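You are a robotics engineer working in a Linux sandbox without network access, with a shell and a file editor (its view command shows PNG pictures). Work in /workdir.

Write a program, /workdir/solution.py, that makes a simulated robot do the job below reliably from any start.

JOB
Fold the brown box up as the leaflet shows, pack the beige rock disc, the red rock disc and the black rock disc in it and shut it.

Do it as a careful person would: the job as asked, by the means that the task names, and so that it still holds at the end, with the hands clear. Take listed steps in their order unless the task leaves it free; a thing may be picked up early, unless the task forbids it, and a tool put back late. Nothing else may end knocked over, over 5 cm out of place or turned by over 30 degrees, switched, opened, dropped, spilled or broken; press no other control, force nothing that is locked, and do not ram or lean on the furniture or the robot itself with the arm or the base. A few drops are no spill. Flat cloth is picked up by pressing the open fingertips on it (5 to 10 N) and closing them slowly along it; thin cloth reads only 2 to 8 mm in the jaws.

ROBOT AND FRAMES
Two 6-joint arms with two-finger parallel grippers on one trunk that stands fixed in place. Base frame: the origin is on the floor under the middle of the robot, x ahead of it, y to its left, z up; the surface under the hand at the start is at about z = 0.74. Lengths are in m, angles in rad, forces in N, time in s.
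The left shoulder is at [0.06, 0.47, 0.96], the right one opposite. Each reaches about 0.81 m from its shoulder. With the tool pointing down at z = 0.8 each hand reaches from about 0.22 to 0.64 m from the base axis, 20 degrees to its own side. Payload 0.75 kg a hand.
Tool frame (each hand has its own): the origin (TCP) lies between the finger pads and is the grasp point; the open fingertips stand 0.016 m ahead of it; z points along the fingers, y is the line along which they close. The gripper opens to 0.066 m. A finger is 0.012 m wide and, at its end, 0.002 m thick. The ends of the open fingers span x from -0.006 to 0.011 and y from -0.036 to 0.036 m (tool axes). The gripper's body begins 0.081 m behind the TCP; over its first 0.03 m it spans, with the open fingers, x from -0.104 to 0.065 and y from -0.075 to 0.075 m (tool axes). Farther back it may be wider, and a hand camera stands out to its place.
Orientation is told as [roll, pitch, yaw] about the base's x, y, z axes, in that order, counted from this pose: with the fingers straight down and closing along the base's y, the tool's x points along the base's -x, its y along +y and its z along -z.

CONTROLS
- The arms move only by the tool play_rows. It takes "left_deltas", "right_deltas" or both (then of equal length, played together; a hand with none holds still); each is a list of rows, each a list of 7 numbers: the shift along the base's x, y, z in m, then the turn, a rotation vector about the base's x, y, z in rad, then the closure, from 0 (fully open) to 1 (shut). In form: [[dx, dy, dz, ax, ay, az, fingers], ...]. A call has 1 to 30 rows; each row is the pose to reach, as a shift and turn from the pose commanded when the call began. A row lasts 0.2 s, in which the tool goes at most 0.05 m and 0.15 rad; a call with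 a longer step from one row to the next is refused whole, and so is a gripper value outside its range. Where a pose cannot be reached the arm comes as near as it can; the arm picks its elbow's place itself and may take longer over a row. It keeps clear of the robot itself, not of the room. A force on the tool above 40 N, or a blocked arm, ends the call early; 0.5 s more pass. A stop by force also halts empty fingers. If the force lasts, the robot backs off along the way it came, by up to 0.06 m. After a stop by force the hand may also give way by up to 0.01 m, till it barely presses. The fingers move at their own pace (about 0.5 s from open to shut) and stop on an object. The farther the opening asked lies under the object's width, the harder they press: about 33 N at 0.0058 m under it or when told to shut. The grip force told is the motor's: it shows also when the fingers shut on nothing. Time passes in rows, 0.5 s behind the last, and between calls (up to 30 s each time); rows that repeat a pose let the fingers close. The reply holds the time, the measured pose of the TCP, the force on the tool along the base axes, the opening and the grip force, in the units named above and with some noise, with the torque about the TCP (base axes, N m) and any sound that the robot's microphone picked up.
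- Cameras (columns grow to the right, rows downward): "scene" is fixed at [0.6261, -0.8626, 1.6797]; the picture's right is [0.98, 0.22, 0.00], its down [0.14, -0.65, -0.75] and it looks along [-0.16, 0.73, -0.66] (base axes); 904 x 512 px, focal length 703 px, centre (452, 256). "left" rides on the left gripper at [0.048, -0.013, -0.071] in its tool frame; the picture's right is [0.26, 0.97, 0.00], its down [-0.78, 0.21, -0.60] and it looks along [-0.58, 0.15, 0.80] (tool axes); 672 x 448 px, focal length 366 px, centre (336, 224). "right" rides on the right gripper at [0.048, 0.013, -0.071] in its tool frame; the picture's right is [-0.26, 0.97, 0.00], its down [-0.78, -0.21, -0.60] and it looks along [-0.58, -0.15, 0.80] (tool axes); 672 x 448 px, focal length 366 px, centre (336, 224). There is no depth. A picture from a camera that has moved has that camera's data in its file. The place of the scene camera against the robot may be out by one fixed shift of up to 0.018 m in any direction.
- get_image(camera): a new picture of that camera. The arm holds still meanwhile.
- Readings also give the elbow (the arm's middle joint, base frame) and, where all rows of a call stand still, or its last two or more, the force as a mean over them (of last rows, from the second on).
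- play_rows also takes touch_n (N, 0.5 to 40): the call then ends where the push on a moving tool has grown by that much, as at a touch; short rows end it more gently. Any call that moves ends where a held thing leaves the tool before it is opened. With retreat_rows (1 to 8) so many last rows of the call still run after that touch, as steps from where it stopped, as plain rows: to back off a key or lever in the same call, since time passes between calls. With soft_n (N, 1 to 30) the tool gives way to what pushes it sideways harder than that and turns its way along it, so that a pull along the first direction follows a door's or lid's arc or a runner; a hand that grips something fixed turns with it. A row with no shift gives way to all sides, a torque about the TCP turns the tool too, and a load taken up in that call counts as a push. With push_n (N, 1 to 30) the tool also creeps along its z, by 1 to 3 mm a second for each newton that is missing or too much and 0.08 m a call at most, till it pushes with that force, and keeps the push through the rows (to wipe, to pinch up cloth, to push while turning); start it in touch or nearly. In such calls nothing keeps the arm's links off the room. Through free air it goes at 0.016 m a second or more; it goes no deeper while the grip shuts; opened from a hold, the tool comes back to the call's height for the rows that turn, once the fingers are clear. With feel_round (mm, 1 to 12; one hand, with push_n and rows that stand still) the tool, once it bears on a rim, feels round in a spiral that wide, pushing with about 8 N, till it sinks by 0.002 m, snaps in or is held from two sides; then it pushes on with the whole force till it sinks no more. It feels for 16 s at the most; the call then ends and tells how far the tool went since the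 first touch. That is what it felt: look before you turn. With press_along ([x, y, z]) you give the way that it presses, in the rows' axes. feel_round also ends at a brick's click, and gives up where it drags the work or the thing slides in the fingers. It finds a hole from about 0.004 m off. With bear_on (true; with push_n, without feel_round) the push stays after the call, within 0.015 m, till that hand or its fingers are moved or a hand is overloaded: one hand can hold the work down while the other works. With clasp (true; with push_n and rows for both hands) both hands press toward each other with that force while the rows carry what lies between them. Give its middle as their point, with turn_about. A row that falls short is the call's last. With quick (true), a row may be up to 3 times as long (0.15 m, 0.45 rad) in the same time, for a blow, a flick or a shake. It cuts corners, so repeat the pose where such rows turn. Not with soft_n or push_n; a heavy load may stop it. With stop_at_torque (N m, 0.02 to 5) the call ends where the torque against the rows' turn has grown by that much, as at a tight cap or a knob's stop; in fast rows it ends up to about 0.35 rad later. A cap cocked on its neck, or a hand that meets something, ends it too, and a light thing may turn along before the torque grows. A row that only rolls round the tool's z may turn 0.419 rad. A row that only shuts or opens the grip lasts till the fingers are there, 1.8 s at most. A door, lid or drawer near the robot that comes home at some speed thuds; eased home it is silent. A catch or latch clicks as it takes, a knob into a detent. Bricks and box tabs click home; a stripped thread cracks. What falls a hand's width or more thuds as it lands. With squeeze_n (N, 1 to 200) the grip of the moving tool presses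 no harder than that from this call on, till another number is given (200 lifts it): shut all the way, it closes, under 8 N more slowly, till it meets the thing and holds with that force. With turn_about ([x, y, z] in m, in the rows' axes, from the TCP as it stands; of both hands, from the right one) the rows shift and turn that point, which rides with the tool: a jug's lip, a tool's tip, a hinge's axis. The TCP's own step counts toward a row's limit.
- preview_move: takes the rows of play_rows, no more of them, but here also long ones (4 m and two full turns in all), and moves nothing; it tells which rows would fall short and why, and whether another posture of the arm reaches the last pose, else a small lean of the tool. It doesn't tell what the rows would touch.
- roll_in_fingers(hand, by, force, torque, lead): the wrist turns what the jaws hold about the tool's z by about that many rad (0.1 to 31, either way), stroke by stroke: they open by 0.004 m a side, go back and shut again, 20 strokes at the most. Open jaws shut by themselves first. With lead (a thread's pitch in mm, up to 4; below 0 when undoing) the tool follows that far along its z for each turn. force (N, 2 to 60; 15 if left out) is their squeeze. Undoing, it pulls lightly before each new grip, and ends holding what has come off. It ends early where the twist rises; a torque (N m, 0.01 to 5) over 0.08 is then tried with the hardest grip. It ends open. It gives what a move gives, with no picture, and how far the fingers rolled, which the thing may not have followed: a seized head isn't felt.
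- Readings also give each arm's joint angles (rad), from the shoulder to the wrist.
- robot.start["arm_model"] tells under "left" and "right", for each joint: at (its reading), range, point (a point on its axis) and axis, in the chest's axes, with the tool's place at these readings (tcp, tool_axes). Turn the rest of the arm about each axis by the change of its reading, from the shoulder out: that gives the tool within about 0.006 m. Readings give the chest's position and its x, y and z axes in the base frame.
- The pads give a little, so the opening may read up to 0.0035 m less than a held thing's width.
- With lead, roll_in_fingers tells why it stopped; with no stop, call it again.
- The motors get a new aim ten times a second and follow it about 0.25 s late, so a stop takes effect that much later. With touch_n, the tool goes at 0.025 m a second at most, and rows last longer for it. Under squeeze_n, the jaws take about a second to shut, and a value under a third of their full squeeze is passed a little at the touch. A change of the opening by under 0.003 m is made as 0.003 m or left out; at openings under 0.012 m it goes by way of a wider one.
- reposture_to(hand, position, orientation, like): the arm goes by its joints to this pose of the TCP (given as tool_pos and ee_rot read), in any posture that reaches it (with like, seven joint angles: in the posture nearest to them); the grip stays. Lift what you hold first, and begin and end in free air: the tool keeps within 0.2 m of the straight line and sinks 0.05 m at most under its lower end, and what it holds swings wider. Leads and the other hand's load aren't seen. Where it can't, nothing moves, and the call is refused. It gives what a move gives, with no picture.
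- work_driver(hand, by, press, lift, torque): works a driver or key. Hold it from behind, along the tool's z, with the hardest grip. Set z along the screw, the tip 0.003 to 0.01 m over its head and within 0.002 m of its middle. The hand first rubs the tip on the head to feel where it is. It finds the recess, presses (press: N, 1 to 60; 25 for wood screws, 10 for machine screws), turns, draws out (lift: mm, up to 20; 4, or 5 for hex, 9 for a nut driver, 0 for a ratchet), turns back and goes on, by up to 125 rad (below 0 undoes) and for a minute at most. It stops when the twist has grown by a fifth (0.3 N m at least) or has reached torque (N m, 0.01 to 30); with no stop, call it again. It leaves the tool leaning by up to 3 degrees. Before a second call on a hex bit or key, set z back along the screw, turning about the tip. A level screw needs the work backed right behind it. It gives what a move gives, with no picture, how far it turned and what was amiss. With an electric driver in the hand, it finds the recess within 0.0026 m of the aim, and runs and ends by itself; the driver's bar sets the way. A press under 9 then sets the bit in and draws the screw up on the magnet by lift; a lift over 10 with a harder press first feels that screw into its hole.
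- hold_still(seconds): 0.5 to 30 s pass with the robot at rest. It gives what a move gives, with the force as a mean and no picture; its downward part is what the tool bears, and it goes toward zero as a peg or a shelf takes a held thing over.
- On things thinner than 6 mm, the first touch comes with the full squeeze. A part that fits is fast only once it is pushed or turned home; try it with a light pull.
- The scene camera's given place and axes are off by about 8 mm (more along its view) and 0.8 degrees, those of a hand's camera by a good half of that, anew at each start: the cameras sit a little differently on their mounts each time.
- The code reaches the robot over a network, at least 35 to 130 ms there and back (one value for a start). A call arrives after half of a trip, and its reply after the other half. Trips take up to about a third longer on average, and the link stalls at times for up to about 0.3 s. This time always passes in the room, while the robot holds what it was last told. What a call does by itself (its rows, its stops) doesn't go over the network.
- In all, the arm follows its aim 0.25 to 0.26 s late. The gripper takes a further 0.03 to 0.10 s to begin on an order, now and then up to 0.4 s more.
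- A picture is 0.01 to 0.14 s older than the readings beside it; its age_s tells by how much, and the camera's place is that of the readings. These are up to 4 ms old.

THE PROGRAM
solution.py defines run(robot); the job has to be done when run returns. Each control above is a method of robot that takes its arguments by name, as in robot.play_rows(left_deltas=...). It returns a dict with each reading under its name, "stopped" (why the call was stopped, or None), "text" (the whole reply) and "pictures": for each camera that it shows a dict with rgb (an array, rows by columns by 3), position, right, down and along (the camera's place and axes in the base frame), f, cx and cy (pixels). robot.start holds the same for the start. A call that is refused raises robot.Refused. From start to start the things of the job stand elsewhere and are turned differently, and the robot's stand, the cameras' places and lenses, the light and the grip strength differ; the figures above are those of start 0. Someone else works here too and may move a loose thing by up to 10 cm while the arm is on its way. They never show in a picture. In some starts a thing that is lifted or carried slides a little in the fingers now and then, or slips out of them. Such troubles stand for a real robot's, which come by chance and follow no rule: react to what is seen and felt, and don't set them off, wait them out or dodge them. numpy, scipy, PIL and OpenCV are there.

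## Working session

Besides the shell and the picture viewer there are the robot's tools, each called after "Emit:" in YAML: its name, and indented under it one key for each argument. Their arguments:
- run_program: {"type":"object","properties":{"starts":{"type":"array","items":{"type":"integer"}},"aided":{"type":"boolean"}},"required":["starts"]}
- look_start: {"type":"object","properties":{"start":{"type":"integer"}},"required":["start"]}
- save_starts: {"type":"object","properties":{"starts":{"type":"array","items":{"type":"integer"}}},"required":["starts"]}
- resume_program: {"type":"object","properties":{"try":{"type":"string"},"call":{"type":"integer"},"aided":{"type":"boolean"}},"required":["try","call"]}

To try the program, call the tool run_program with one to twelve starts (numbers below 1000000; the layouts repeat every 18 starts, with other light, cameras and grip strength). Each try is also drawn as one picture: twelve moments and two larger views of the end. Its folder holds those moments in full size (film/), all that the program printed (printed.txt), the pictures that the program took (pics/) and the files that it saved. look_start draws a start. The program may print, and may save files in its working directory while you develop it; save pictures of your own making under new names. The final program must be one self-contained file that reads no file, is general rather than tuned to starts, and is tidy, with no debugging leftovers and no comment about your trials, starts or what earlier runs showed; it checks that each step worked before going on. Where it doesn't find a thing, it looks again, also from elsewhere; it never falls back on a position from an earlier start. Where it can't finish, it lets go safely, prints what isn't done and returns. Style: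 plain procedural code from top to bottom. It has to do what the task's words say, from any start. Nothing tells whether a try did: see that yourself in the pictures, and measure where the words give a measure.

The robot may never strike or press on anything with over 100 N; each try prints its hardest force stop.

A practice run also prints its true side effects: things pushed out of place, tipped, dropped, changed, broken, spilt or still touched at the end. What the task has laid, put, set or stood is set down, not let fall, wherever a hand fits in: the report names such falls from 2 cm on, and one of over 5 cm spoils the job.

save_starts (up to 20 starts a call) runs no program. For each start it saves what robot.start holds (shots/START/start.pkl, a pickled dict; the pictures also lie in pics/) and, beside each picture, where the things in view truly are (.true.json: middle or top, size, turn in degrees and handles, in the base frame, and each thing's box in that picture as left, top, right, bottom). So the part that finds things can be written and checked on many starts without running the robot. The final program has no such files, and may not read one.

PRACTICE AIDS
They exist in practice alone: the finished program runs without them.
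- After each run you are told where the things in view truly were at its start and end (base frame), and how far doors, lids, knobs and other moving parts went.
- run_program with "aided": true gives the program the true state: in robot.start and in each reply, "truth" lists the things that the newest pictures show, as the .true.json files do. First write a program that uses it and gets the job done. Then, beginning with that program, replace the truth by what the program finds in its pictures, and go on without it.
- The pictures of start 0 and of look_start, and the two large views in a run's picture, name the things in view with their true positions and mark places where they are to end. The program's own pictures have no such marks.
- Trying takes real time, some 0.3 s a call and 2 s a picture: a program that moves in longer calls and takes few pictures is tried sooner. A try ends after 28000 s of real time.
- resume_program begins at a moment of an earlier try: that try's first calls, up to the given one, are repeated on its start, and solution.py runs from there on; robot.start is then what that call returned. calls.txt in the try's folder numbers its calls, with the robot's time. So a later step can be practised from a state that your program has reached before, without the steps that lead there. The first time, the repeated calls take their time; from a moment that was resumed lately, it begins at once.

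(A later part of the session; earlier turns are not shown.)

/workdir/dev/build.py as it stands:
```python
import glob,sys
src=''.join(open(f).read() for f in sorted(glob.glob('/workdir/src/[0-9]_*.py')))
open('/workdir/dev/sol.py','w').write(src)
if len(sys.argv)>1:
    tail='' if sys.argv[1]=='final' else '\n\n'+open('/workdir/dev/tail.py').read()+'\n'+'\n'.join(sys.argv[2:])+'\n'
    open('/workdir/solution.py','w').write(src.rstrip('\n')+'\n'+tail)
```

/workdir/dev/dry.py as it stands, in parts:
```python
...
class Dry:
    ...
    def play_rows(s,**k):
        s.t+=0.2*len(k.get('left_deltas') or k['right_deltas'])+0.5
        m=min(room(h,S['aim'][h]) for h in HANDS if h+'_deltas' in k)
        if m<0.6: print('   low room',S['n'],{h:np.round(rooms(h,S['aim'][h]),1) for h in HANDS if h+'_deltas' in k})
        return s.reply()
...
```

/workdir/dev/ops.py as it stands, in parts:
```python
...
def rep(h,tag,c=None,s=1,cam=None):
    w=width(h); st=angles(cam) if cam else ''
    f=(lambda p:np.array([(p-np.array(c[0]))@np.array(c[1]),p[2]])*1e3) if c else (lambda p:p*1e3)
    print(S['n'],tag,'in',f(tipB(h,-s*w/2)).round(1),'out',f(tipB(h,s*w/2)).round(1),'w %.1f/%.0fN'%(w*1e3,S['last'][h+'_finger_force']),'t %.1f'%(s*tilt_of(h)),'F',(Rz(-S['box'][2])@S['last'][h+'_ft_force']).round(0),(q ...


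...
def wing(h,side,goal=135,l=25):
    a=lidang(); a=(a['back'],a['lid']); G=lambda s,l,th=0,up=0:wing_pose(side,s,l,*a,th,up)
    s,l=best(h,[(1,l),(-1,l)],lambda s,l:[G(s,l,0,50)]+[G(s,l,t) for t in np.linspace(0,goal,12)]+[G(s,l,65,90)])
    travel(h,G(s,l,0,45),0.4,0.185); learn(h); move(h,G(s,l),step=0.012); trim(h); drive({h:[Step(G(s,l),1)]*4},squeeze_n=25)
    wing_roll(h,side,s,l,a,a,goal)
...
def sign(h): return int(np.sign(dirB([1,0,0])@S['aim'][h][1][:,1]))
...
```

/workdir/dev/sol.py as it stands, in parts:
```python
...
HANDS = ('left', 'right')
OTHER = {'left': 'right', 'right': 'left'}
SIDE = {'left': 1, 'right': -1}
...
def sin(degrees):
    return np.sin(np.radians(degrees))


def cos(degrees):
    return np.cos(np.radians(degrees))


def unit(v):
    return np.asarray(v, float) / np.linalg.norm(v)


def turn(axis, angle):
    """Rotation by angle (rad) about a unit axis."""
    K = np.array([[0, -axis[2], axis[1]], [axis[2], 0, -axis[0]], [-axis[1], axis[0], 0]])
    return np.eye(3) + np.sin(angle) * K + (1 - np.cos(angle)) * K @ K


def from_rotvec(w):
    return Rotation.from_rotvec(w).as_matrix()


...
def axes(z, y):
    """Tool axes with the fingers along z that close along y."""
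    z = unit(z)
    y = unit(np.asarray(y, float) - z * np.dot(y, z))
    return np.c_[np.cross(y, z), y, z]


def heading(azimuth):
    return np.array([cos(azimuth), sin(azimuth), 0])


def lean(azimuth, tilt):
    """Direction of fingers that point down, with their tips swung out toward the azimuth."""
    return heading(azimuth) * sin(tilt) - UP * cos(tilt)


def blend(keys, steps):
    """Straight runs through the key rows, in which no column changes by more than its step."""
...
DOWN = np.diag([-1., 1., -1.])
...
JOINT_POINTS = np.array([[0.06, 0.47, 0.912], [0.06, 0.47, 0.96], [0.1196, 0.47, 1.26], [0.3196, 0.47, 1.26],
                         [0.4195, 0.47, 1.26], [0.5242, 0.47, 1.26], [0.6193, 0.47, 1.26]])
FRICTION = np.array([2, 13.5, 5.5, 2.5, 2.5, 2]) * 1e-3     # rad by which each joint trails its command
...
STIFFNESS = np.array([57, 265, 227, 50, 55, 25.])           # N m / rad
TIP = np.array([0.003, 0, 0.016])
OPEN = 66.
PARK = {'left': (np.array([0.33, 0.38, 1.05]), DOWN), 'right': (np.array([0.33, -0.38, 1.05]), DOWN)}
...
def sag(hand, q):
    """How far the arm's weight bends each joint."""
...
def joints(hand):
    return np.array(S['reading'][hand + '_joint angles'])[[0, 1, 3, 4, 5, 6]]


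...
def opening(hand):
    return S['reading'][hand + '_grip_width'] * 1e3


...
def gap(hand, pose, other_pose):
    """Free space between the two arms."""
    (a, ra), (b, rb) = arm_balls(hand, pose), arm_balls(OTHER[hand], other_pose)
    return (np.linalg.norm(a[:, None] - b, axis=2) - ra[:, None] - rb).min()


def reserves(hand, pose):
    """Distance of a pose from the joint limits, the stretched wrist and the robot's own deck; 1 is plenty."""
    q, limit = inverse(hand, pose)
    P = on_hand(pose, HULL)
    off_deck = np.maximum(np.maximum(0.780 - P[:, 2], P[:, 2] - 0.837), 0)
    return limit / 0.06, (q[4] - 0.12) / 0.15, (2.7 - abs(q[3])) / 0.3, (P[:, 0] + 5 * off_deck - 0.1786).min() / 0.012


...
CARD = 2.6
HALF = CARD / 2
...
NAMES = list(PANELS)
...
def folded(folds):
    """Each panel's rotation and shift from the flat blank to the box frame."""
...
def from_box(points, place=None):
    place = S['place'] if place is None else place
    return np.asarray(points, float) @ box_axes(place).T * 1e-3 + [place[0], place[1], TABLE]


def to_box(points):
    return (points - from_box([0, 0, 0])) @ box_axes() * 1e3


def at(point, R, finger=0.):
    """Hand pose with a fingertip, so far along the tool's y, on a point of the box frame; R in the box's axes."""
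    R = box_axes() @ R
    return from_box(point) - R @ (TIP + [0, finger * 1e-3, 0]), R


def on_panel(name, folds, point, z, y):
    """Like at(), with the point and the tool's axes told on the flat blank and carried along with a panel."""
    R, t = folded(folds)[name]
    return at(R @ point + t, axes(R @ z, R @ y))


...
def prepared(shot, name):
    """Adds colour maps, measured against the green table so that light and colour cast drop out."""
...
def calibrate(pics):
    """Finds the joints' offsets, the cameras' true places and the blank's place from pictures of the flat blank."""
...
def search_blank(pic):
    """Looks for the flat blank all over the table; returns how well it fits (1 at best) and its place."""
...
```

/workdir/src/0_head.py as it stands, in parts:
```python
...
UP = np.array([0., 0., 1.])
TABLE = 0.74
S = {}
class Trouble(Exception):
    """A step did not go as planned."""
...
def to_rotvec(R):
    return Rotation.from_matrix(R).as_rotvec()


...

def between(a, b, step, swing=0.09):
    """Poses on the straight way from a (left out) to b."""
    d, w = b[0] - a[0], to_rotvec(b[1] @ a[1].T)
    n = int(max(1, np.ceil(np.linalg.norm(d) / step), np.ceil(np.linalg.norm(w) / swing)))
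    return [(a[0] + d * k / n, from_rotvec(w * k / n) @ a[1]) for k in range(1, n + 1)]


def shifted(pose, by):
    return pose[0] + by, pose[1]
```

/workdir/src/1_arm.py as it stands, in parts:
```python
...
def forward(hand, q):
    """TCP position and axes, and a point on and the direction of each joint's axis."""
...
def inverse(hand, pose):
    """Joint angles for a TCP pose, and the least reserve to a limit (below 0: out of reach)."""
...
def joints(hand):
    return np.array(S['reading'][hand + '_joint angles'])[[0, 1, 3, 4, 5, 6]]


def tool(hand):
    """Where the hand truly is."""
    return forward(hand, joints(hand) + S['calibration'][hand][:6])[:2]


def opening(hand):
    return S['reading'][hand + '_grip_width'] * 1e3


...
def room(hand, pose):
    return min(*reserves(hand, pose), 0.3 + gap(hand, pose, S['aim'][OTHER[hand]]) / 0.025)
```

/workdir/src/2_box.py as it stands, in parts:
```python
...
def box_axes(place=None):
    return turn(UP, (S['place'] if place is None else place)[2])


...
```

```bash
cd /workdir; cat > src/5_move.py <<'EOF'
# ---------------------------------------------------------------- moving

def call(name, **arguments):
    reply = getattr(S['robot'], name)(**arguments)
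    if name != 'get_image':
        S['reading'] = reply
        S['clicks'] += ''.join(re.findall('heard:.*', reply['text'])).count('click')
    return reply


def row(pose, width=None, push=None, finger=0.):
    """A pose with the jaws' opening (mm) and a push (N; downward, or a vector in the box frame) of a fingertip."""
    return pose[0], pose[1], width, -UP * push if np.isscalar(push) else push, finger


def command_for(hand, pose, push=None, finger=0.):
    """What to command so that the soft, sticking joints really take a pose and push there."""
    q, limit = inverse(hand, pose)
    if limit < 0 or abs(q - inverse(hand, S['aim'][hand])[0]).max() > 1.2:
        raise Trouble(f'a pose is out of the {hand} arm\'s reach')
    bent = q.copy()
    if push is not None:
        p, R, points, directions = forward(hand, q)
        bent += np.cross(directions, p + R @ (TIP + [0, finger * 1e-3, 0]) - points) @ box_axes() @ push / STIFFNESS
    S['sense'][hand] = np.clip(S['sense'][hand] + (bent - S['bent'][hand]) / 0.003, -1, 1)
    S['bent'][hand], S['aim'][hand] = bent, pose
    return forward(hand, bent - S['calibration'][hand][:6] - sag(hand, q) + S['bias'][hand] + FRICTION * S['sense'][hand])[:2]


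def take_stock(hand):
    """Starts afresh from where the hand is."""
    S['aim'][hand], S['bent'][hand] = tool(hand), joints(hand) + S['calibration'][hand][:6]
    S['command'][hand] = forward(hand, joints(hand) - sag(hand, joints(hand)))[:2]
    S['adrift'].add(hand)


def anchor(hand):
    """After a stop the commanded pose is known only roughly; this sets it anew. The hand has to be in free air."""
    p, R = S['command'][hand]
    call('reposture_to', hand=hand, position=p.tolist(), orientation=Rotation.from_matrix(R @ DOWN).as_euler('xyz').tolist(),
         like=np.insert(inverse(hand, (p, R))[0], 2, 0).tolist())
    S['adrift'].discard(hand)


def drive(paths, squeeze=None):
    """Plays a list of poses or rows for each hand, together."""
    plan = [{} for _ in range(max(map(len, paths.values())))]
    for hand, path in paths.items():
        for k, goals in enumerate(plan):
            p, R, width, push, finger = (*path[min(k, len(path) - 1)], None, None, 0.)[:5]
            S['width'][hand] = S['width'][hand] if width is None else width
            goals[hand] = command_for(hand, (p, R), push, finger), float(np.clip(1 - S['width'][hand] / OPEN, 0, 1))
    while plan:
        rows, reached, last = {hand: [] for hand in paths}, [], dict(S['command'])
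        for k, goals in enumerate(plan):
            n = max(len(between(last[hand], goals[hand][0], 0.048, 0.145)) for hand in paths)
            reached += [k] * (n - 1) + [k + 1]
            for hand, (goal, closure) in goals.items():
                rows[hand] += [(pose, closure) for pose in between(last[hand], goal, 1, 10, n)]
                last[hand] = goal
        reply = call('play_rows', **({'squeeze_n': squeeze} if squeeze else {}), **{hand + '_deltas': [
            [*(p - S['command'][hand][0]).tolist(), *to_rotvec(R @ S['command'][hand][1].T).tolist(), closure]
            for (p, R), closure in rows[hand][:30]] for hand in paths})
        played = min(len(reached), 30)
        if reply['stopped'] and 'left the tool' in reply['stopped']:
            played = int(re.search(r'row (\d+)', reply['stopped']).group(1))
            for hand in paths:
                S['command'][hand] = forward(hand, joints(hand) - sag(hand, joints(hand)))[:2]
                S['adrift'].add(hand)
        elif reply['stopped'] or 'out of reach' in reply['text']:
            raise Trouble(reply['stopped'] or 'an arm fell short')
        else:
            S['command'].update({hand: rows[hand][played - 1][0] for hand in paths})
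        plan = plan[reached[played - 1]:]


def move(hand, pose, step=12, width=None):
    """Goes straight to a pose, so many mm in a row."""
    drive({hand: [row(p, width) for p in between(S['aim'][hand], pose, step * 1e-3) + [pose]]})


def raised(pose, high):
    return np.r_[pose[0][:2], max(pose[0][2], TABLE + high * 1e-3)], pose[1]


def route(hand, pose, high):
    """The way to a pose: up to a height (mm), across as the joints go, and down."""
    a, b = raised(S['aim'][hand], high), raised(pose, high)
    qa, qb = inverse(hand, a)[0], inverse(hand, b)[0]
    n = int(max(np.linalg.norm(b[0] - a[0]) / 0.04, abs(qb - qa).max() / 0.14)) + 1
    across = [raised(forward(hand, qa + (qb - qa) * k / n)[:2], (a[0][2] + (b[0][2] - a[0][2]) * k / n - TABLE) * 1e3)
              for k in range(1, n)]
    return between(S['aim'][hand], a, 0.03) + across + [b] + between(b, pose, 0.025) + [pose]


def joint_error(hand):
    return np.clip(inverse(hand, S['aim'][hand])[0] - S['calibration'][hand][:6] - joints(hand), -0.02, 0.02)


def travel(hand, pose, width=None, high=90):
    """Takes the empty hand to a pose in free air, and learns from how well it got there."""
    if hand in S['adrift']:
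        move(hand, raised(S['aim'][hand], high), 25)
        anchor(hand)
    drive({hand: [row(p, width if k > 2 else None) for k, p in enumerate(route(hand, pose, high))]}, 200)
    S['bias'][hand] = S['bias'][hand] + 0.5 * joint_error(hand)


def trim(hand):
    """Takes out what is left of the error of a hand that touches nothing."""
    for _ in range(3):
        if np.linalg.norm(tool(hand)[0] - S['aim'][hand][0]) < 0.0012:
            break
        error, sense = joint_error(hand), S['sense'][hand]
        S['sense'][hand] = np.where(abs(error) > 0.002, np.sign(error), sense)
        S['bias'][hand] = S['bias'][hand] + 0.7 * np.where(S['sense'][hand] * sense > 0, error, 0.5 * error)
        drive({hand: [S['aim'][hand]] * 2})


def choose(hand, options, poses, cost=lambda *option: 0):
    """The option whose poses leave the arm the most room."""
    rated = []
    for option in options:
        path = poses(*option)
        q = np.array([inverse(hand, pose)[0] for pose in path])
        least = min(min(room(hand, pose) for pose in path), 1) - 2 * (abs(np.diff(q, axis=0)).max() > 2)
        rated.append((3 * least - cost(*option) - 0.05 * abs(q[:, 5]).max(), least, option))
    _, least, option = max(rated)
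    if least < 0:
        raise Trouble(f'the {hand} arm has no room to work here')
    return option


def press(hand, pose, force, finger=0.):
    drive({hand: between(S['aim'][hand], pose, 0.004) + [row(pose, None, force * k, finger) for k in (0.3, 0.6, 1, 1)]})


def grip(hand, force):
    """Shuts the jaws where they are; returns what they read."""
    drive({hand: [row(S['aim'][hand], 0)] * 4}, force)
    return opening(hand)


def lift(hand, by=80, width=None):
    pose = S['aim'][hand]
    drive({hand: [row(pose, width)] * (2 if width is None else 3) + between(pose, shifted(pose, UP * by * 1e-3), 0.016)})


def park(hand, high=90):
    travel(hand, PARK[hand], OPEN, high)


def wait(seconds):
    call('hold_still', seconds=seconds)


EOF
python3 - <<'EOF'
import re
p='/workdir/src/0_head.py'; s=open(p).read()
s=s.replace('''def between(a, b, step, swing=0.09):''','''def between(a, b, step, swing=0.09, least=1):''').replace("n = int(max(1, np.ceil(np.linalg.norm(d) / step)","n = int(max(least, np.ceil(np.linalg.norm(d) / step)")
open(p,'w').write(s)
EOF
grep -h "left the tool" runs/*/printed.txt | head -3; grep -h "out of reach" runs/*/printed.txt | head -3; cat runs/079_start17/pics/451_scene.json; cat runs/079_start17/calls.txt | tail -3; ls shots/0 shots/0/pics; cat dev/t61.py
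```

```text
  >> stopped in row 5 (right hand): the held thing left the tool; the commanded pose is now the measured one []
  >> stopped in row 5 (right hand): the held thing left the tool; the commanded pose is now the measured one []
  >> stopped in row 5 (left hand): the held thing left the tool; the commanded pose is now the measured one []
  >> None ["left hand out of reach, approached as far as the arm can: row 7 (row 7: the arm would meet the robot's body; short by 0.008 m and 0.017 rad)"]
  >> None ["left hand out of reach, approached as far as the arm can: row 7 (row 7: the arm would meet the robot's body; short by 0.008 m and 0.105 rad)"]
  >> None ["left hand out of reach, approached as far as the arm can: row 2 (row 2: the arm would meet the robot's body; short by 0.005 m and 0.0 rad)"]
{"position": [0.7216, -0.3917, 1.5852], "right": [0.8372, 0.5469, 0.0], "down": [0.4491, -0.6874, -0.5708], "along": [-0.3122, 0.4778, -0.8211], "f": 703.4, "cx": 452.0, "cy": 256.0, "age_s": 0.035}399 762.9 s get_image
400 773.5 s hold_still
401 773.6 s get_image
shots/0:
pics
start.pkl

shots/0/pics:
000_left.json
000_left.png
000_left.true.json
000_right.json
000_right.png
000_right.true.json
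000_scene.json
000_scene.png
000_scene.true.json
import sys,pickle,time; sys.path.insert(0,'dev')
from sol import *
np.set_printoptions(precision=3,suppress=True,linewidth=220)
L=pickle.load(open('dev/lay.pkl','rb')); ims=[]; maps={}
for k in range(18):
    S.update(green={},calibration={'scene':np.zeros(6)})
    st=pickle.load(open(f'shots/{k}/start.pkl','rb')); pic=prepared(st['pictures']['scene'],'scene'); t=time.time()
    sc,p=search_blank(pic); t1=time.time()-t; S['place']=L[k]['box']; f=place_camera(pic)
    print(k,round(sc,2),(p-L[k]['box'])*[1e3,1e3,57.3],round(t1,2),f is not None)
    S['calibration']['scene']=np.r_[f[0][0]-pic['told'][0],to_rotvec(f[0][1]@pic['told'][1].T)]
    im=np.dstack([from_above(pic,pic['rgb'][...,c].astype('f4')) for c in (2,1,0)]); tb=from_above(pic,pic['table']); cd=from_above(pic,pic['card']); maps[k]=(tb,cd,im.copy())
    im[...,1]+=50*tb; im[...,2]+=60*cd
    for pl,col in (([0.368,0.13,np.radians(-32)],(255,0,0)),([0.335,0.08,np.radians(-35)],(0,255,255))):
        m=footprint(NAMES,pl); im[(m-cv2.erode(m,np.ones((3,3))))>0]=col
    im=np.clip(im,0,255).astype('u1')[20:200,40:250][::-1,::-1].copy(); im=cv2.resize(im,None,fx=1.2,fy=1.2); cv2.putText(im,str(k),(3,15),0,.5,(0,0,255),2); ims.append(im)
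cv2.imwrite('v/m.png',np.vstack([np.hstack(ims[i:i+6]) for i in (0,6,12)])); pickle.dump(maps,open('dev/maps.pkl','wb'))
```

```bash
cd /workdir; cat > src/6_fold.py <<'EOF'
# ---------------------------------------------------------------- holding and shifting the box

def astride(point, outward, tilt, finger, s, psi):
    """Pose with a fingertip on a point and the jaws closing in the upright plane along outward.

    The hand leans inward by tilt and sideways by psi; s tells which finger is the outer one.
    """
    outward = np.array(outward, float)
    across = outward * cos(tilt) + UP * sin(tilt)
    return at(point, turn(across, np.radians(psi)) @ axes(outward * sin(tilt) - UP * cos(tilt), s * across), s * finger)


def at_side(side, out, y, z, tilt, finger, s, psi):
    """The same across a side wall's hinge, so far outside it."""
    return astride([-SIDE[side] * (96.5 + out), y, z], [-SIDE[side], 0, 0], tilt, finger, s, psi)


def either_way(leans):
    return [(s, psi) for s in (1, -1) for psi in leans]


def swung(pose, y, angle):
    """A pose turned about the line along X that lies on the table at y."""
    Q, point = turn(box_axes()[:, 0], np.radians(angle)), from_box([0, y, 0])
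    return point + Q @ (pose[0] - point), Q @ pose[1]


def riding(pose, place):
    """The poses of a hand that takes the box along to another place."""
    n = int(np.linalg.norm((place - S['place']) * [1, 1, 0.15]) / 0.008) + 2
    stops = [S['place'] + (place - S['place']) * k for k in np.linspace(0, 1, n)]
    return [(from_box(to_box(pose[0]), stop), box_axes(stop) @ box_axes().T @ pose[1]) for stop in stops]


def hold(hand, point, azimuth, tilt, width, force):
    """Holds the card down on the table with both fingertips."""
    def pose(s, up=0):
        return at([*point, CARD + up], axes(lean(azimuth, tilt), s * heading(azimuth + 90)))

    s, = choose(hand, [(1,), (-1,)], lambda s: [pose(s), pose(s, 50)])
    travel(hand, pose(s, 12), width, 75)
    trim(hand)
    press(hand, pose(s), force)


def hold_blank():
    hold('right', (15, -125), 115, 48, 50, 12)


def carry(side, place):
    """Takes a side wall with the left hand and slides the box to a place; the hand keeps hold."""
    angle = S['folds'][side]

    def pose(s, psi, r=21):
        return at_side(side, r * cos(angle), 0, HALF + 1 + r * sin(angle), angle - 90, 0, s, psi)

    way = choose('left', either_way(range(-30, 31, 10)), lambda *way: [pose(*way, 60)] + riding(pose(*way), place)[::-3],
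                 lambda s, psi: 0.02 * abs(psi))
    travel('left', pose(*way, 60), 30)
    move('left', pose(*way))
    if not 0.8 < grip('left', 30) < 9:
        raise Trouble(f'the {side} side is not in the jaws')
    path = riding(pose(*way), place)
    drive({'left': path + path[-1:]})
    S['place'] = place


# ---------------------------------------------------------------- side walls and ears

SIDE_HEIGHT = 43.3


def side_edge(angle):
    """The outer corner of a side wall's edge: how far outside its hinge, and how high over the base."""
    return np.array([SIDE_HEIGHT * cos(angle) + HALF * sin(angle), SIDE_HEIGHT * sin(angle) - HALF * cos(angle) - HALF])


def bite_side(side):
    """With one fingertip standing on the base, the other pad takes the flat wall's edge and rocks it up."""
    start = S['folds'][side]
    flat, inside = start < 6, 61 - side_edge(start)[0]
    first, squeeze = (-3, 10) if flat else (1, 5)

    def pose(tilt, width, s, psi, up=0):
        return at_side(side, -inside - 1, 0, CARD + 3 * abs(sin(psi)) + up, tilt, -width / 2 - 1 - (tilt > 0), s, psi)

    def rocked(tilt, width, under, force):
        return row(pose(tilt, min(width, OPEN), s, psi), min(width - under, OPEN), force, -s * width / 2)

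    s, psi = choose('left', either_way(range(-25, 26, 5)), lambda *way: [pose(t, 60, *way) for t in (-3, 12, 24, 31, 37)],
                    lambda s, psi: 0.03 * abs(psi))
    travel('left', pose(first, OPEN, s, psi, 10 + side_edge(start)[1]), OPEN, 70)
    trim('left')
    press('left', pose(first, OPEN, s, psi), 20, -s * OPEN / 2)
    force = np.clip(20 + 0.8 * (22 - S['reading']['left_ft_force'][2]), 8, 30)
    drive({'left': [rocked(first, 61, 8, force)] * 6}, squeeze)
    slack = np.clip(opening('left') - 61 + (1.5 if flat else 0.7), -5, 4)
    edges = np.array([side_edge(angle) for angle in np.arange(start, 75)]) + [inside + slack, 0]
    spans = np.linalg.norm(edges, axis=1)
    leans = np.degrees(np.arctan2(edges[:, 1], edges[:, 0]) - np.arcsin(max(edges[0, 1], 0) / spans))
    stroke = [(t, np.interp(t, leans, np.sqrt(spans ** 2 - max(edges[0, 1], 0) ** 2)))
              for t in np.r_[0, 1.2, 2.8, np.linspace(4.8, 37, 13)]]
    drive({'left': [rocked(t, width, 6, force) for t, width in stroke + stroke[-1:] * 2]})
    slack = np.clip(opening('left') - stroke[-1][1], -6, 3) + 2
    back = [stroke[-1]] + stroke[:6:-2]
    drive({'left': [rocked(t, width + slack, 0, 0.4 * force) for t, width in back]
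           + [rocked(back[-1][0], back[-1][1] + slack + more, 0, 0.2 * force) for more in (4, 8, 12)]})
    lift('left', 60)
    look({side: 22})


def sweep_side(side, force):
    """The outer finger takes the raised wall over to the inside and presses it down there for a while."""
    start = min(S['folds'][side], 88)
    edge = side_edge(start) + [0, CARD]
    low = max(2, edge[1] - 20)
    upright = min(low + 0.85 * (SIDE_HEIGHT - edge[1]), 29)

    def fingertip(angle):
        if angle < 90:
            x, z = side_edge(angle) + [0, CARD]
            return x - 2 * (90 - angle) / (90 - start), np.interp(z, [edge[1], SIDE_HEIGHT + HALF], [low, upright])
        r = np.interp(angle, [90, 136], [upright, 34])
        return r * cos(angle) + HALF * sin(angle), HALF + r * sin(angle) - HALF * cos(angle)

    def pose(point, s, psi):
        return at_side(side, point[0], 0, point[1] + 3 * abs(sin(psi)), 0, OPEN / 2, s, psi)

    first = edge[0] + 10
    s, psi = choose('left', either_way(range(-25, 26, 5)),
                    lambda *way: [pose(p, *way) for p in ((first, low), (first, 60), fingertip(90), fingertip(151))],
                    lambda s, psi: 0.03 * abs(psi))
    travel('left', pose((first, low + 10), s, psi), OPEN)
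    trim('left')
    over = [(first, low), (edge[0] + 3, low)] + [fingertip(a) for a, in blend([[start], [136]], 5.5)]
    drive({'left': [pose(p, s, psi) for p in over]
           + [row(pose(fingertip(136 + 15 * k), s, psi), None, force * k, s * OPEN / 2) for k in (0.25, 0.5, 0.75, 1, 1)]})
    wait(10)
    drive({'left': [pose(p, s, psi) for p in [fingertip(a) for a in np.linspace(151, 100, 8)] + [(8, 36), (12, 55), (12, 80)]]})
    look({side: 90, side + ' front ear': -20, side + ' back ear': -20})


def fold_side(side, enough):
    force = 15
    for _ in range(9):
        if S['folds'][side] >= enough:
            return
        if S['folds'][side] < 13:
            bite_side(side)
        else:
            sweep_side(side, force)
            force = min(force + 3, 24)
    raise Trouble(f'the {side} side does not stay up')


def roll_ear(side, end):
    """Takes an ear by its faces and rolls it in as far as the finger between it and the wall allows."""
    name, sx, sy = f'{side} {end} ear', -SIDE[side], 1 if end == 'back' else -1
    start, wall = S['folds'][name], S['folds'][side]

    def pose(angle, s, slant, up=0):
        R, t = folded({side: np.interp(angle, [0, 40], [wall, 87]), name: angle})[name]
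        Q = folded({side: 88, name: angle})[name][0]
        return at(R @ [sx * 120.5, sy * 89.3, 0] + t + UP * up, axes(Q @ [-sx * cos(slant), sy * sin(slant), 0], s * Q[:, 2]))

    way = choose('left', either_way((-10, 0, 10, 20)),
                 lambda *way: [pose(start, *way, 40)] + [pose(a, *way) for a in np.linspace(start, 158, 7)],
                 lambda s, slant: 0.017 * abs(slant))
    travel('left', pose(start, *way, 35), 36)
    trim('left')
    move('left', pose(start, *way))
    if 0.8 < grip('left', 16) < 9:
        drive({'left': [pose(a, *way) for a, in blend([[start], [158], [158]], 8)]})
        wait(2)
        drive({'left': [pose(a, *way) for a, in blend([[158], [84]], 8)]})
        start = 82
    lift('left', 60, 24)
    look({name: start})


def tuck_ear(side, end, goal):
    """With one finger outside the wall, the other draws the rolled ear on, nearly flat against the wall."""
    name, sy = f'{side} {end} ear', 1 if end == 'back' else -1

    def jaws(y, inner, outer, s, psi, z=19):
        return row(at_side(side, inner, sy * (58.3 + y), z, 0, (inner - outer) / 2, s, psi), outer - inner)

    keys = [(16 + 48 * cos(S['folds'][name] - 6) / sin(S['folds'][name] - 6), -35, 15), (2, -35, 14), (-10, -35, 11),
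            (-20, -31, 5), (-30, -23, 2), (-35, 42 * sin(goal) / cos(goal) - HALF, HALF)]
    back = [(-35, -18, 2), (-35, -26, 3), (-35, -34, 4), (-36, -42, 5), (-38, -49, 6), (-40, -55, 8)]
    way = choose('left', either_way(range(-15, 16, 5)),
                 lambda *way: [jaws(*keys[k], *way, z) for k in (0, 1, -1) for z in (19, 60)], lambda s, psi: 0.03 * abs(psi))
    travel('left', jaws(*keys[0], *way, 55)[:2], 50, 70)
    trim('left')
    drive({'left': [jaws(*keys[0], *way, z) for z in (42, 30)] + [jaws(*key, *way) for key in blend(keys + keys[-1:] * 5, 7)]
           + [jaws(*key, *way) for key in back] + [jaws(*back[-1], *way, z) for z in (19, 30, 45, 60, 80)]})
    look({name: 88})


def fold_sides():
    look()
    for side in HANDS:
        if S['folds'][side] < 87:
            hold_blank()
            fold_side(side, 87)
            lift('right')
        settle('ears')


def fold_ears():
    look()
    settle('ears')
    hold_blank()
    for end in ('back', 'front'):
        for side in HANDS:
            name, goal = f'{side} {end} ear', 168 if end == 'back' else 164
            for _ in range(5):
                if S['folds'][name] < 60:
                    roll_ear(side, end)
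                elif S['folds'][name] < 84:
                    tuck_ear(side, end, goal)
                    goal = min(goal + 3, 172)
            if S['folds'][name] < 80:
                raise Trouble(f'the {name} does not stay in')
    lift('right')


def settle(work):
    """Brings the box to where the arms can do a piece of work."""
    place = work_place(work)
    if np.linalg.norm((place - S['place']) * [1, 1, 0.15]) > 0.012:
        carry('left', place)
        lift('left', 70, 30)
        look()


# ---------------------------------------------------------------- the front wall

def front_jaws(y, z, tilt, width, force=0, x=22):
    """Row for the right hand across the front wall, told by its lower, outer fingertip."""
    return row(astride([x, y, z], [0, 1, 0], tilt, -width / 2, 1, 27), width, force)


def front_stroke(keys, squeeze=None):
    drive({'right': [front_jaws(*key) for key in blend([(*key, 0)[:5] for key in keys + keys[-1:]], [4, 4, 2.5, 6, 6])]}, squeeze)


def raise_front():
    """The left hand tips the box up for one finger of the right to get under its front, which that then lifts."""
    carry('left', work_place('front'))
    look()
    grasp = S['aim']['left']
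    tipping = [shifted(swung(grasp, 252, -5 * k), UP * 0.004 * k) for k in (0, 0.25, 0.5, 0.75, 1)]
    drive({'left': tipping + tipping[-1:]})
    travel('right', front_jaws(-180, 16, 50, 60)[:2], 60)
    trim('right')
    front_stroke([(-180, 16, 50, 60), (-165, 12, 50, 60), (-145, 9, 50, 60)], 20)
    drive({'left': tipping[::-1] + tipping[:1]})
    lift('left', 70, 30)
    look({'front': 6, 'top': 3, 'inner': 2})
    hold_floor()
    front_stroke([(-146, 7, 50, 60), (-143, 14, 50, 56), (-135, 28, 50, 45), (-125, 41, 48, 35), (-113, 53, 45, 26),
                  (-99, 63, 42, 26), (-84, 70, 40, 26), (-70, 73, 38, 26), (-90, 66, 42, 26), (-112, 52, 45, 26),
                  (-135, 36, 45, 26), (-150, 25, 45, 26), (-172, 38, 45, 26), (-190, 30, 45, 26)])
    look({'front': 30, 'top': 0, 'inner': 0})


def hold_floor():
    hold('left', (-10, 24), -80, 25, 34, 14)


def roll_front():
    """From under the raised front, one finger rolls the inner wall over it, while the other stands the front up."""
    front_stroke([(-190, 30, 45, 26), (-170, 20, 45, 0), (-140, 18, 47, 0), (-127, 30, 47, 0), (-130, 33.5, 46, 20),
                  (-143, 21, 45, 55), (-133, 23, 45, 62), (-117, 26, 45, 64), (-100, 26, 45, 64), (-86, 23, 45, 64),
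                  (-75, 20, 43, 62), (-66.5, 12, 44, 59), (-62.8, 11, 38, 53), (-62.8, 11, 25, 45), (-62.8, 11, 14.5, 36),
                  (-62.8, 11, 6.5, 26)], 12)
    wait(5)
    front_stroke([(-62.8, 11, 6.5, 26), (-67, 12, 2, 38, 3), (-67, 4, 0, 38, 10), (-62.5, 4, 0, 29, 6),
                  (-62.5, 4, 0, 14, 4), (-62.5, 4, 0, 8, 4)], 200)
    if not 6 < opening('right') < 12:
        raise Trouble('the inner wall did not come down')


def click_front():
    """Draws the inner wall down along the front until its tabs click into their slots."""
    for _ in range(4):
        front_stroke([(-62.5, 4, 0, 8), (-64.5, 5, 0, 15), (-64.5, 18, 0, 15, -3), (-62, 14, 0, 8), (-62, 9, 0, 8, 12)], 12)
        if S['clicks'] >= 2:
            return
    raise Trouble('the tabs did not click')


def fold_front():
    look()
    if S['clicks'] < 2:
        raise_front()
        roll_front()
        click_front()
        front_stroke([(-62, 9, 0, 8), (-75, 9, 0, 33), (-75, 9, 0, 33), (-75, 60, 0, 33)], 200)
        lift('left')
        park('left')
    look({'front': 90, 'top': 82, 'inner': 97})
    travel('right', front_jaws(-57, 58, 0, 0)[:2], 0, 60)
    trim('right')
    press('right', front_jaws(-57, 46, 0, 0)[:2], 15)
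    lift('right', 20)
    look({'front': 90, 'top': 88, 'inner': 92})


# ---------------------------------------------------------------- back wall, lid wings and flap

def on_wing(side, s, slant, back, lid, wing, up=0):
    name, sx = side + ' wing', -SIDE[side]
    z = np.array([-sx * sin(slant), -cos(slant), 0])
    return on_panel(name, {'back': back, 'lid': lid, name: wing}, np.array([sx * 109, 183, 0]) - z * up, z, [0, 0, s])


def roll_wing(side, s, slant, back, lid, start, goal):
    """Rolls a wing that is in the left hand's jaws, and lets it go."""
    rest = 0.55 * (goal - 11)
    drive({'left': [on_wing(side, s, slant, back, lid, a) for a, in blend([[start], [goal], [goal]], 7)]})
    wait(3)
    drive({'left': [on_wing(side, s, slant, back, lid, a) for a, in blend([[goal], [rest], [rest]], 8)]})
    drive({'left': [row(on_wing(side, s, slant, back, lid, rest, up), 24) for up in (0, 0, 0, 10, 25, 45, 70, 90)]})
    look({side + ' wing': rest, 'back': back - 2, 'lid': lid - 8})


def take_front():
    travel('right', front_jaws(-72, 58, 0, 28)[:2], 28, 60)
    trim('right')
    move('right', front_jaws(-72, 12, 0, 28)[:2])
    if not 6 < grip('right', 25) < 12:
        raise Trouble('the front wall is not in the jaws')


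def raise_lid():
    """Tips the box forward to get at the left wing, and by it folds the back wall and the lid; then rolls the wing."""
    bends = [(45, 0), (91, 0), (40, 65), (45, 30)]
    s, = choose('left', [(1,), (-1,)], lambda s: [swung(on_wing('left', s, 25, 0, 0, 0, up), -62.8, 45) for up in (45, 0)]
                + [on_wing('left', s, 25, *key) for key in blend([(*b, 0) for b in bends] + [(45, 30, 135), (45, 30, 65)], 10)])
    grasp, flat = tool('right'), on_wing('left', s, 25, 0, 0, 0)
    drive({'right': [swung(grasp, -62.8, a) for a, in blend([[0], [45], [45]], 4)]})
    travel('left', swung(on_wing('left', s, 25, 0, 0, 0, 45), -62.8, 45), 46, 250)
    trim('left')
    move('left', swung(flat, -62.8, 45))
    caught = 0.8 < grip('left', 25) < 9
    tilts = [a for a, in blend([[45], [0], [0]], 3)]
    lowering = {'right': [swung(grasp, -62.8, a) for a in tilts] + [row(grasp, None, force) for force in (5, 10)]}
    if not caught:
        drive({'left': [row(swung(on_wing('left', s, 25, 0, 0, 0, up), -62.8, 45), 46) for up in (0, 0, 0, 20, 45)]})
        drive(lowering)
        raise Trouble('the left wing is not in the jaws')
    drive({**lowering, 'left': [swung(on_wing('left', s, 25, 45 - a, 0, 0), -62.8, a) for a in tilts]})
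    for a, b, seconds in zip(bends, bends[1:], (4, 3, 0.5)):
        drive({'left': [on_wing('left', s, 25, *key, 0) for key in blend([a, b, b], 5)]})
        wait(seconds)
    roll_wing('left', s, 25, *bends[-1], 0, 135)


def take_wing(side):
    slant, goal = (25, 135) if side == 'left' else (10, 120)
    folds = S['folds']['back'], S['folds']['lid']
    start = S['folds'][side + ' wing']
    s, = choose('left', [(1,), (-1,)], lambda s: [on_wing(side, s, slant, *folds, *key)
                                                  for key in blend([(start, 50), (start, 0), (goal, 0), (65, 0), (65, 90)], 15)])
    travel('left', on_wing(side, s, slant, *folds, start, 45), 40, 185)
    trim('left')
    move('left', on_wing(side, s, slant, *folds, start))
    if not 0.8 < grip('left', 25) < 9:
        raise Trouble(f'the {side} wing is not in the jaws')
    roll_wing(side, s, slant, *folds, start, goal)


def tuck_wing(side, goal):
    """With one finger behind the lid, the other draws the rolled wing on, nearly flat against the lid."""
    name, sx = side + ' wing', -SIDE[side]

    def jaws(x, inner, outer, s, psi, up=0):
        return row(on_panel('lid', S['folds'], [sx * (92.6 + x), 182 + up, (inner + outer) / 2],
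                            [sx * sin(psi), -cos(psi), 0], [0, 0, s]), inner - outer)

    keys = [(20 + 34 * cos(S['folds'][name] - 5), 22, -14), (4, 25, -11), (-6, 25, -6), (-15, 22, -3), (-23, 15, -HALF),
            (-26, HALF - 31 * sin(goal) / cos(goal), -HALF)]
    back = [(-25, 12, -2), (-26, 20, -3), (-28, 30, -5), (-30, 42, -10)]
    way = choose('left', either_way(range(-10, 11, 5)),
                 lambda *way: [jaws(*key, *way, up) for key in (keys[0], keys[-1], back[-1]) for up in (0, 85)],
                 lambda s, psi: 0.03 * abs(psi))
    travel('left', jaws(*keys[0], *way, 40)[:2], 36, 185)
    trim('left')
    drive({'left': [jaws(*keys[0], *way, up) for up in (25, 10)] + [jaws(*key, *way) for key in blend(keys + keys[-1:] * 8, 5)]
           + [jaws(*key, *way) for key in back] + [jaws(*back[-1], *way, up) for up in (0, 15, 35, 60, 85)]})
    look({name: 90})


def fold_wing(side):
    name, goal = side + ' wing', 168
    for _ in range(5):
        if S['folds'][name] < 45:
            take_wing(side)
        elif S['folds'][name] < 84:
            tuck_wing(side, goal)
            goal = 171
    if S['folds'][name] < 82:
        raise Trouble(f'the {name} does not stay in')


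def roll_flap(goal):
    """Rolls the flap only so far that it will still spring against the front wall, which keeps the lid shut."""
    start = S['folds']['back'], S['folds']['lid'], S['folds']['flap']

    def pose(s, back, lid, flap, r=18):
        return on_panel('flap', {'back': back, 'lid': lid, 'flap': flap}, [-10, 218 + r, 0], [sin(15), -cos(15), 0], [0, 0, s])

    end = 24, 20, 0.55 * (goal - 14)
    keys = blend([start, (8, 3, 60), (8, 3, goal), (8, 3, goal), end, end], 5.5)
    s, = choose('left', [(1,), (-1,)], lambda s: [pose(s, *start, 63)] + [pose(s, *key) for key in keys] + [pose(s, *end, 68)])
    travel('left', pose(s, *start, 63), 40, 200)
    trim('left')
    move('left', pose(s, *start))
    if not 0.8 < grip('left', 25) < 9:
        raise Trouble('the flap is not in the jaws')
    drive({'left': [pose(s, *key) for key in keys] + [row(pose(s, *end, r), 26) for r in (18, 18, 18, 28, 43, 68)]})
    look({'back': 18, 'lid': 22, 'flap': end[2]})


def fold_lid():
    look()
    take_front()
    if S['folds']['back'] + S['folds']['lid'] < 25:
        raise_lid()
    else:
        drive({'right': [row(S['aim']['right'], None, force) for force in (5, 10)]})
    fold_wing('left')
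    place = work_place('lid')
    path = riding(S['aim']['right'], place)
    drive({'right': path + [row(path[-1], None, 8)] * 2})
    S['place'] = place
    lift('right', 70, 30)
    look()
    hold('right', (15, 18), 115, 28, 64, 20)
    fold_wing('right')
    for goal in (130, 135, 140):
        if S['folds']['flap'] < 52:
            roll_flap(goal)
    if S['folds']['flap'] < 52:
        raise Trouble('the flap does not stay bent')
    lift('right')
    park('left', 150)


EOF
cat > src/7_pack.py <<'EOF'
# ---------------------------------------------------------------- packing and shutting

def pack_disc(colour, seat):
    """Takes a disc from where it lies and sets it down on a seat in the box."""
    def pose(bottom, azimuth, tilt, s, up=0):
        R = axes(lean(azimuth, tilt), s * heading(azimuth + 90))
        return bottom + (UP * (3 + 4 * sin(tilt) + up) + heading(azimuth) * 6 * sin(tilt) / cos(tilt)) * 1e-3 - R @ TIP, R

    def taking(tilt, s, azimuth, up=0):
        outward = bottom - JOINT_POINTS[1] * [1, -1, 1]
        return pose(bottom, np.degrees(np.arctan2(outward[1], outward[0])), tilt, s, up)

    def laying(tilt, s, azimuth, up=0):
        return pose(from_box([*seat, CARD]), np.degrees(S['place'][2]) + azimuth, tilt, s, up)

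    bottom = find_disc(colour)
    way = choose('right', [(tilt, s, azimuth) for tilt in range(15, 51, 5) for s in (1, -1) for azimuth in (90, 100, 110)],
                 lambda *way: [taking(*way), taking(*way, 70), laying(*way, 70), laying(*way)],
                 lambda tilt, s, azimuth: 0.02 * tilt + 0.005 * abs(azimuth - 90))
    travel('right', taking(*way, 30), 64, 85)
    move('right', taking(*way), 10)
    if not 36 < grip('right', 28) < 45:
        raise Trouble(f'the {colour} disc is not in the jaws')
    drive({'right': route('right', laying(*way, 30), 85)})
    S['bias']['right'] = S['bias']['right'] + 0.5 * joint_error('right')
    move('right', laying(*way, -1), 6)
    lift('right', 75, opening('right') + 9)


def pack():
    look()
    for colour, seat in (('beige', (-48, 22)), ('red', (48, 22)), ('black', (0, 12))):
        pack_disc(colour, seat)


def shut():
    """The left hand draws the lid over; the right holds the box, then turns the flap in so that it passes the rim."""
    def on_lid(s, back, lid, tilt, short, off=0):
        R, t = folded({'back': back, 'lid': lid})['lid']
        point = R @ [-15, 218 - short, -HALF - off] + t + np.array([0, cos(tilt), sin(tilt)]) * np.clip((180 - back - lid) / 5, 0, 4)
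        return at(point, axes(lean(90, tilt), [s, 0, 0]))

    def at_rim(s, y, z, tilt=20):
        return at([40, y, z], axes(lean(90, tilt), [s, 0, 0]))

    look()
    back, lid = S['folds']['back'], S['folds']['lid']
    r, = choose('right', [(1,), (-1,)], lambda s: [at_rim(s, -55, z, 35) for z in (47, 77)],
                lambda s: 0.5 * (at_rim(s, -55, 47, 35)[1][2, 0] > 0))
    travel('right', at_rim(r, -55, 59, 35), 50, 80)
    trim('right')
    press('right', at_rim(r, -55, 47, 35), 10)
    keys = blend([(back, lid, -40, 30, 12), (back + 15, lid + 12, -40, 30, 3), (80, lid + 10, -30, 27, 0), (90, 34, -22, 22, 0),
                  (90, 43, -22, 20, 0), (90, 56, -25, 22, 0), (90, 56, -25, 22, 0)], 3)
    s, = choose('left', [(1,), (-1,)], lambda s: [on_lid(s, *key) for key in keys[::2]],
                lambda s: 0.5 * (box_axes()[:, 1] @ on_lid(s, *keys[-1])[1][:, 0] > 0))
    travel('left', shifted(on_lid(s, *keys[0]), box_axes() @ [0, 0.04, 0.02]), 50, 150)
    move('left', on_lid(s, *keys[0]))
    drive({'left': [on_lid(s, *key) for key in keys]})
    drive({'right': [S['aim']['right']] * 2 + [at_rim(r, *key) for key in ((-60, 53, 34), (-72, 57, 33), (-84, 60, 30))]})
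    drive({'left': [row(on_lid(s, 90, *key), None, 2) for key in blend([(56, -25, 22), (65, -35, 24), (65, -35, 24)], 2)],
           'right': [at_rim(r, -84, 60, tilt) for tilt in (28, 26, 24, 22, 20)]})
    S['bias']['right'] = S['bias']['right'] + 0.5 * joint_error('right')
    drive({'right': [row(at_rim(r, *key), None, np.array([0, 4, 0])) for key in blend([(-84, 60), (-66, 55), (-52, 50), (-52, 50)], 3)],
           'left': [row(on_lid(s, 90, 65, -35, 24), None, np.array([0, -1.5, -3]))]})
    drive({'left': [row(on_lid(s, 90, a, -35, 26), None, np.array([0, -1.5, -4])) for a in (67, 69, 71, 73, 75, 77, 77)]})
    drive({'right': [at_rim(r, *key) for key in ((-57, 51), (-65, 53), (-80, 60), (-100, 85))]})
    drive({'left': [row(on_lid(s, 90, a, -35, 26), None, 5) for a in (79, 81, 83, 85, 87, 90, 90, 90)]})
    lift('left')
    for hand in HANDS:
        park(hand)
    wait(5)
    look({'back': 88, 'lid': 92, 'flap': 87})
    if S['folds']['back'] + S['folds']['lid'] < 173:
        raise Trouble('the lid did not stay shut')


# ---------------------------------------------------------------- the job

def vantage(hand, point, distance, yaw, roll, pitch):
    """Pose from which a hand's camera looks at a point."""
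    R = from_rotvec(UP * yaw) @ Rotation.from_euler('xy', [roll, pitch]).as_matrix() @ DOWN
    sight = unit([-0.422, 0.112 * SIDE[hand], 0.921])
    return point - R @ (sight * distance + [0.048, -0.013 * SIDE[hand], -0.071]), R


def survey():
    """Finds the flat blank, and uses it as a pattern to calibrate the arms and cameras."""
    fit, S['place'] = search_blank(picture('scene'))
    if fit < 0.5:
        raise Trouble('the blank is not to be seen')
    pics, chance = [], np.random.default_rng(S['tries'])
    for hand in HANDS:
        views = 0
        for _ in range(2000):
            pose = vantage(hand, from_box([0, chance.uniform(0, 100), 0]), chance.uniform(0.2, 0.32),
                           chance.uniform(-1.2, 1.2) + 0.55 - 0.35 * SIDE[hand], chance.uniform(-0.6, 0.6), chance.uniform(-0.4, 0.7))
            ends = pose[0] - np.outer([0, 0.15], pose[1][:, 2])
            if pose[0][2] < TABLE + 0.08 or ends[:, 0].min() < 0.27 or to_box(ends)[:, 1].max() > 150:
                continue
            if min(min(room(hand, p) for p in between(S['aim'][hand], pose, 0.03)), room(hand, pose)) < 1:
                continue
            move(hand, pose, 35)
            S['bias'][hand] = S['bias'][hand] + 0.35 * joint_error(hand)
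            pics.append(picture(hand))
            views += 1
            if views == 7:
                break
        park(hand)
    pics.append(picture('scene'))
    calibrate(pics)
    for hand in HANDS:
        S['aim'][hand] = forward(hand, inverse(hand, S['aim'][hand])[0] + S['calibration'][hand][:6])[:2]
        S['bent'][hand] = inverse(hand, S['aim'][hand])[0]
    map_table(pics[-1])


def withdraw():
    """Lets go of everything and takes both hands up and away."""
    wait(0.5)
    for hand in HANDS:
        take_stock(hand)
        pose = S['aim'][hand]
        drive({hand: [row(pose, min(opening(hand) + 16, OPEN))] * 3}, 200)
    for hand in HANDS:
        pose = S['aim'][hand]
        if pose[0][2] < TABLE + 0.2:
            move(hand, shifted(pose, -0.06 * pose[1][:, 2]))
        park(hand, 160)


def begin(robot):
    S.clear()
    S.update(robot=robot, reading=robot.start, clicks=0, tries=0, green={}, folds=dict.fromkeys(NAMES[1:], 0.), adrift=set(),
             calibration={'left': np.zeros(12), 'right': np.zeros(12), 'scene': np.zeros(6)}, aim={}, bent={}, command={},
             width=dict.fromkeys(HANDS, OPEN), bias=dict.fromkeys(HANDS, np.zeros(6)), sense=dict.fromkeys(HANDS, np.zeros(6)))
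    for hand in HANDS:
        take_stock(hand)
    for hand in HANDS:
        park(hand)


STEPS = (('finding the blank', survey), ('folding the sides', fold_sides), ('folding the ears', fold_ears),
         ('folding the front wall', fold_front), ('folding the lid', fold_lid), ('packing the discs', pack),
         ('shutting the box', shut))


def run(robot):
    begin(robot)
    for index, (title, step) in enumerate(STEPS):
        for S['tries'] in range(3):
            try:
                step()
                break
            except (Trouble, robot.Refused) as trouble:
                print(f'Trouble while {title}: {trouble}')
                withdraw()
        else:
            print('Not done: ' + ', '.join(title for title, _ in STEPS[index:]))
            return
    print('The box is folded, packed and shut.')
EOF
cat > src/4_look.py <<'EOF'
def picture(name):
    shot = call('get_image', camera=name)['pictures'][name]
    return prepared(dict(shot, joints=None if name == 'scene' else joints(name)), name)


def look(expected={}):
    S['folds'].update(expected)


def map_table(pic):
    pass


def work_place(work):
    return {'ears': np.array([0.368, 0.13, np.radians(-32)]), 'front': np.array([0.335, 0.08, np.radians(-35)]),
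            'lid': np.array([0.315, 0.108, np.radians(-35)])}[work]


def find_disc(colour):
    return np.array([0.552, -0.099, 0.744])


EOF
cat > dev/dry2.py <<'EOF'
"""runs the program against a stand-in robot that follows its aims exactly"""
import sys,pickle,time; sys.path.insert(0,'/workdir/dev')
import sol; from sol import *
np.set_printoptions(precision=2,suppress=True,linewidth=220)
class Refused(Exception): pass
class Dry:
    Refused=Refused
    def __init__(s):
        s.t=0; s.n=0; s.low=9; s.log=[]
        s.start={h+'_joint angles':list(np.insert(inverse(h,PARK[h])[0],2,0)) for h in HANDS}
    def reply(s):
        r=dict(stopped=None,text='',t=s.t); s.n+=1
        for h in HANDS:
            r[h+'_joint angles']=list(np.insert(inverse(h,S['aim'][h])[0],2,0)); r[h+'_ft_force']=[0,0,20]
            r[h+'_grip_width']=max(S['width'][h],S.get('thing',2.6) if h=='left' else S.get('thingr',8.5))*1e-3
        if S['width']['right']==8: r['text']='heard: click, click'
        return r
    def play_rows(s,**k):
        s.t+=0.2*len(k.get('left_deltas') or k['right_deltas'])+0.5; return s.reply()
    def hold_still(s,seconds): s.t+=seconds; return s.reply()
    def reposture_to(s,**k): return s.reply()
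_cf=sol.command_for
def command_for(hand,pose,push=None,finger=0.):
    r=np.r_[reserves(hand,pose),gap(hand,pose,S['aim'][OTHER[hand]])/0.025+0.3]; rb=S['robot']
    f=sys._getframe(1); names=[]
    while f and len(names)<6: names.append(f.f_code.co_name); f=f.f_back
    names=[n for n in names if n not in('drive','move','<listcomp>','trim','press','grip','lift','front_stroke')]
    rb.log.append((hand,'/'.join(names[:2]),r,pose)); return _cf(hand,pose,push,finger)
sol.command_for=command_for
def worst(rb,lim=0.7):
    out={}
    for h,n,r,_ in rb.log: out[h,n]=np.minimum(out.get((h,n),r),r)
    return {k:v for k,v in out.items() if v.min()<lim}
def fresh(place,folds={}):
    rb=Dry(); begin(rb); S['place']=np.array(place,float); S['folds'].update(folds); return rb
if __name__=='__main__':
    L=pickle.load(open('/workdir/dev/lay.pkl','rb'))
    rb=fresh(L[int(sys.argv[1])]['box'])
    for title,step in STEPS[1:]:
        t=time.time(); S['thingr']=40 if step is pack else 8.5; step(); print(title,'sim',round(rb.t),'calls',rb.n,'cpu',round(time.time()-t,1))
        for k,v in worst(rb).items(): print('    ',k,v)
        rb.log=[]
EOF
python3 dev/build.py && python3 dev/dry2.py 17
```

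```text
Traceback (most recent call last):
  File "/workdir/dev/dry2.py", line 40, in <module>
    t=time.time(); S['thingr']=40 if step is pack else 8.5; step(); print(title,'sim',round(rb.t),'calls',rb.n,'cpu',round(time.time()-t,1))
                                                            ~~~~^^
  File "/workdir/dev/sol.py", line 882, in fold_sides
    hold_blank()
    ~~~~~~~~~~^^
  File "/workdir/dev/sol.py", line 725, in hold_blank
    hold('right', (15, -125), 115, 48, 50, 12)
    ~~~~^^^^^^^^^^^^^^^^^^^^^^^^^^^^^^^^^^^^^^
  File "/workdir/dev/sol.py", line 718, in hold
    s, = choose(hand, [(1,), (-1,)], lambda s: [pose(s), pose(s, 50)])
         ~~~~~~^^^^^^^^^^^^^^^^^^^^^^^^^^^^^^^^^^^^^^^^^^^^^^^^^^^^^^^
  File "/workdir/dev/sol.py", line 652, in choose
    raise Trouble(f'the {hand} arm has no room to work here')
sol.Trouble: the right arm has no room to work here
```

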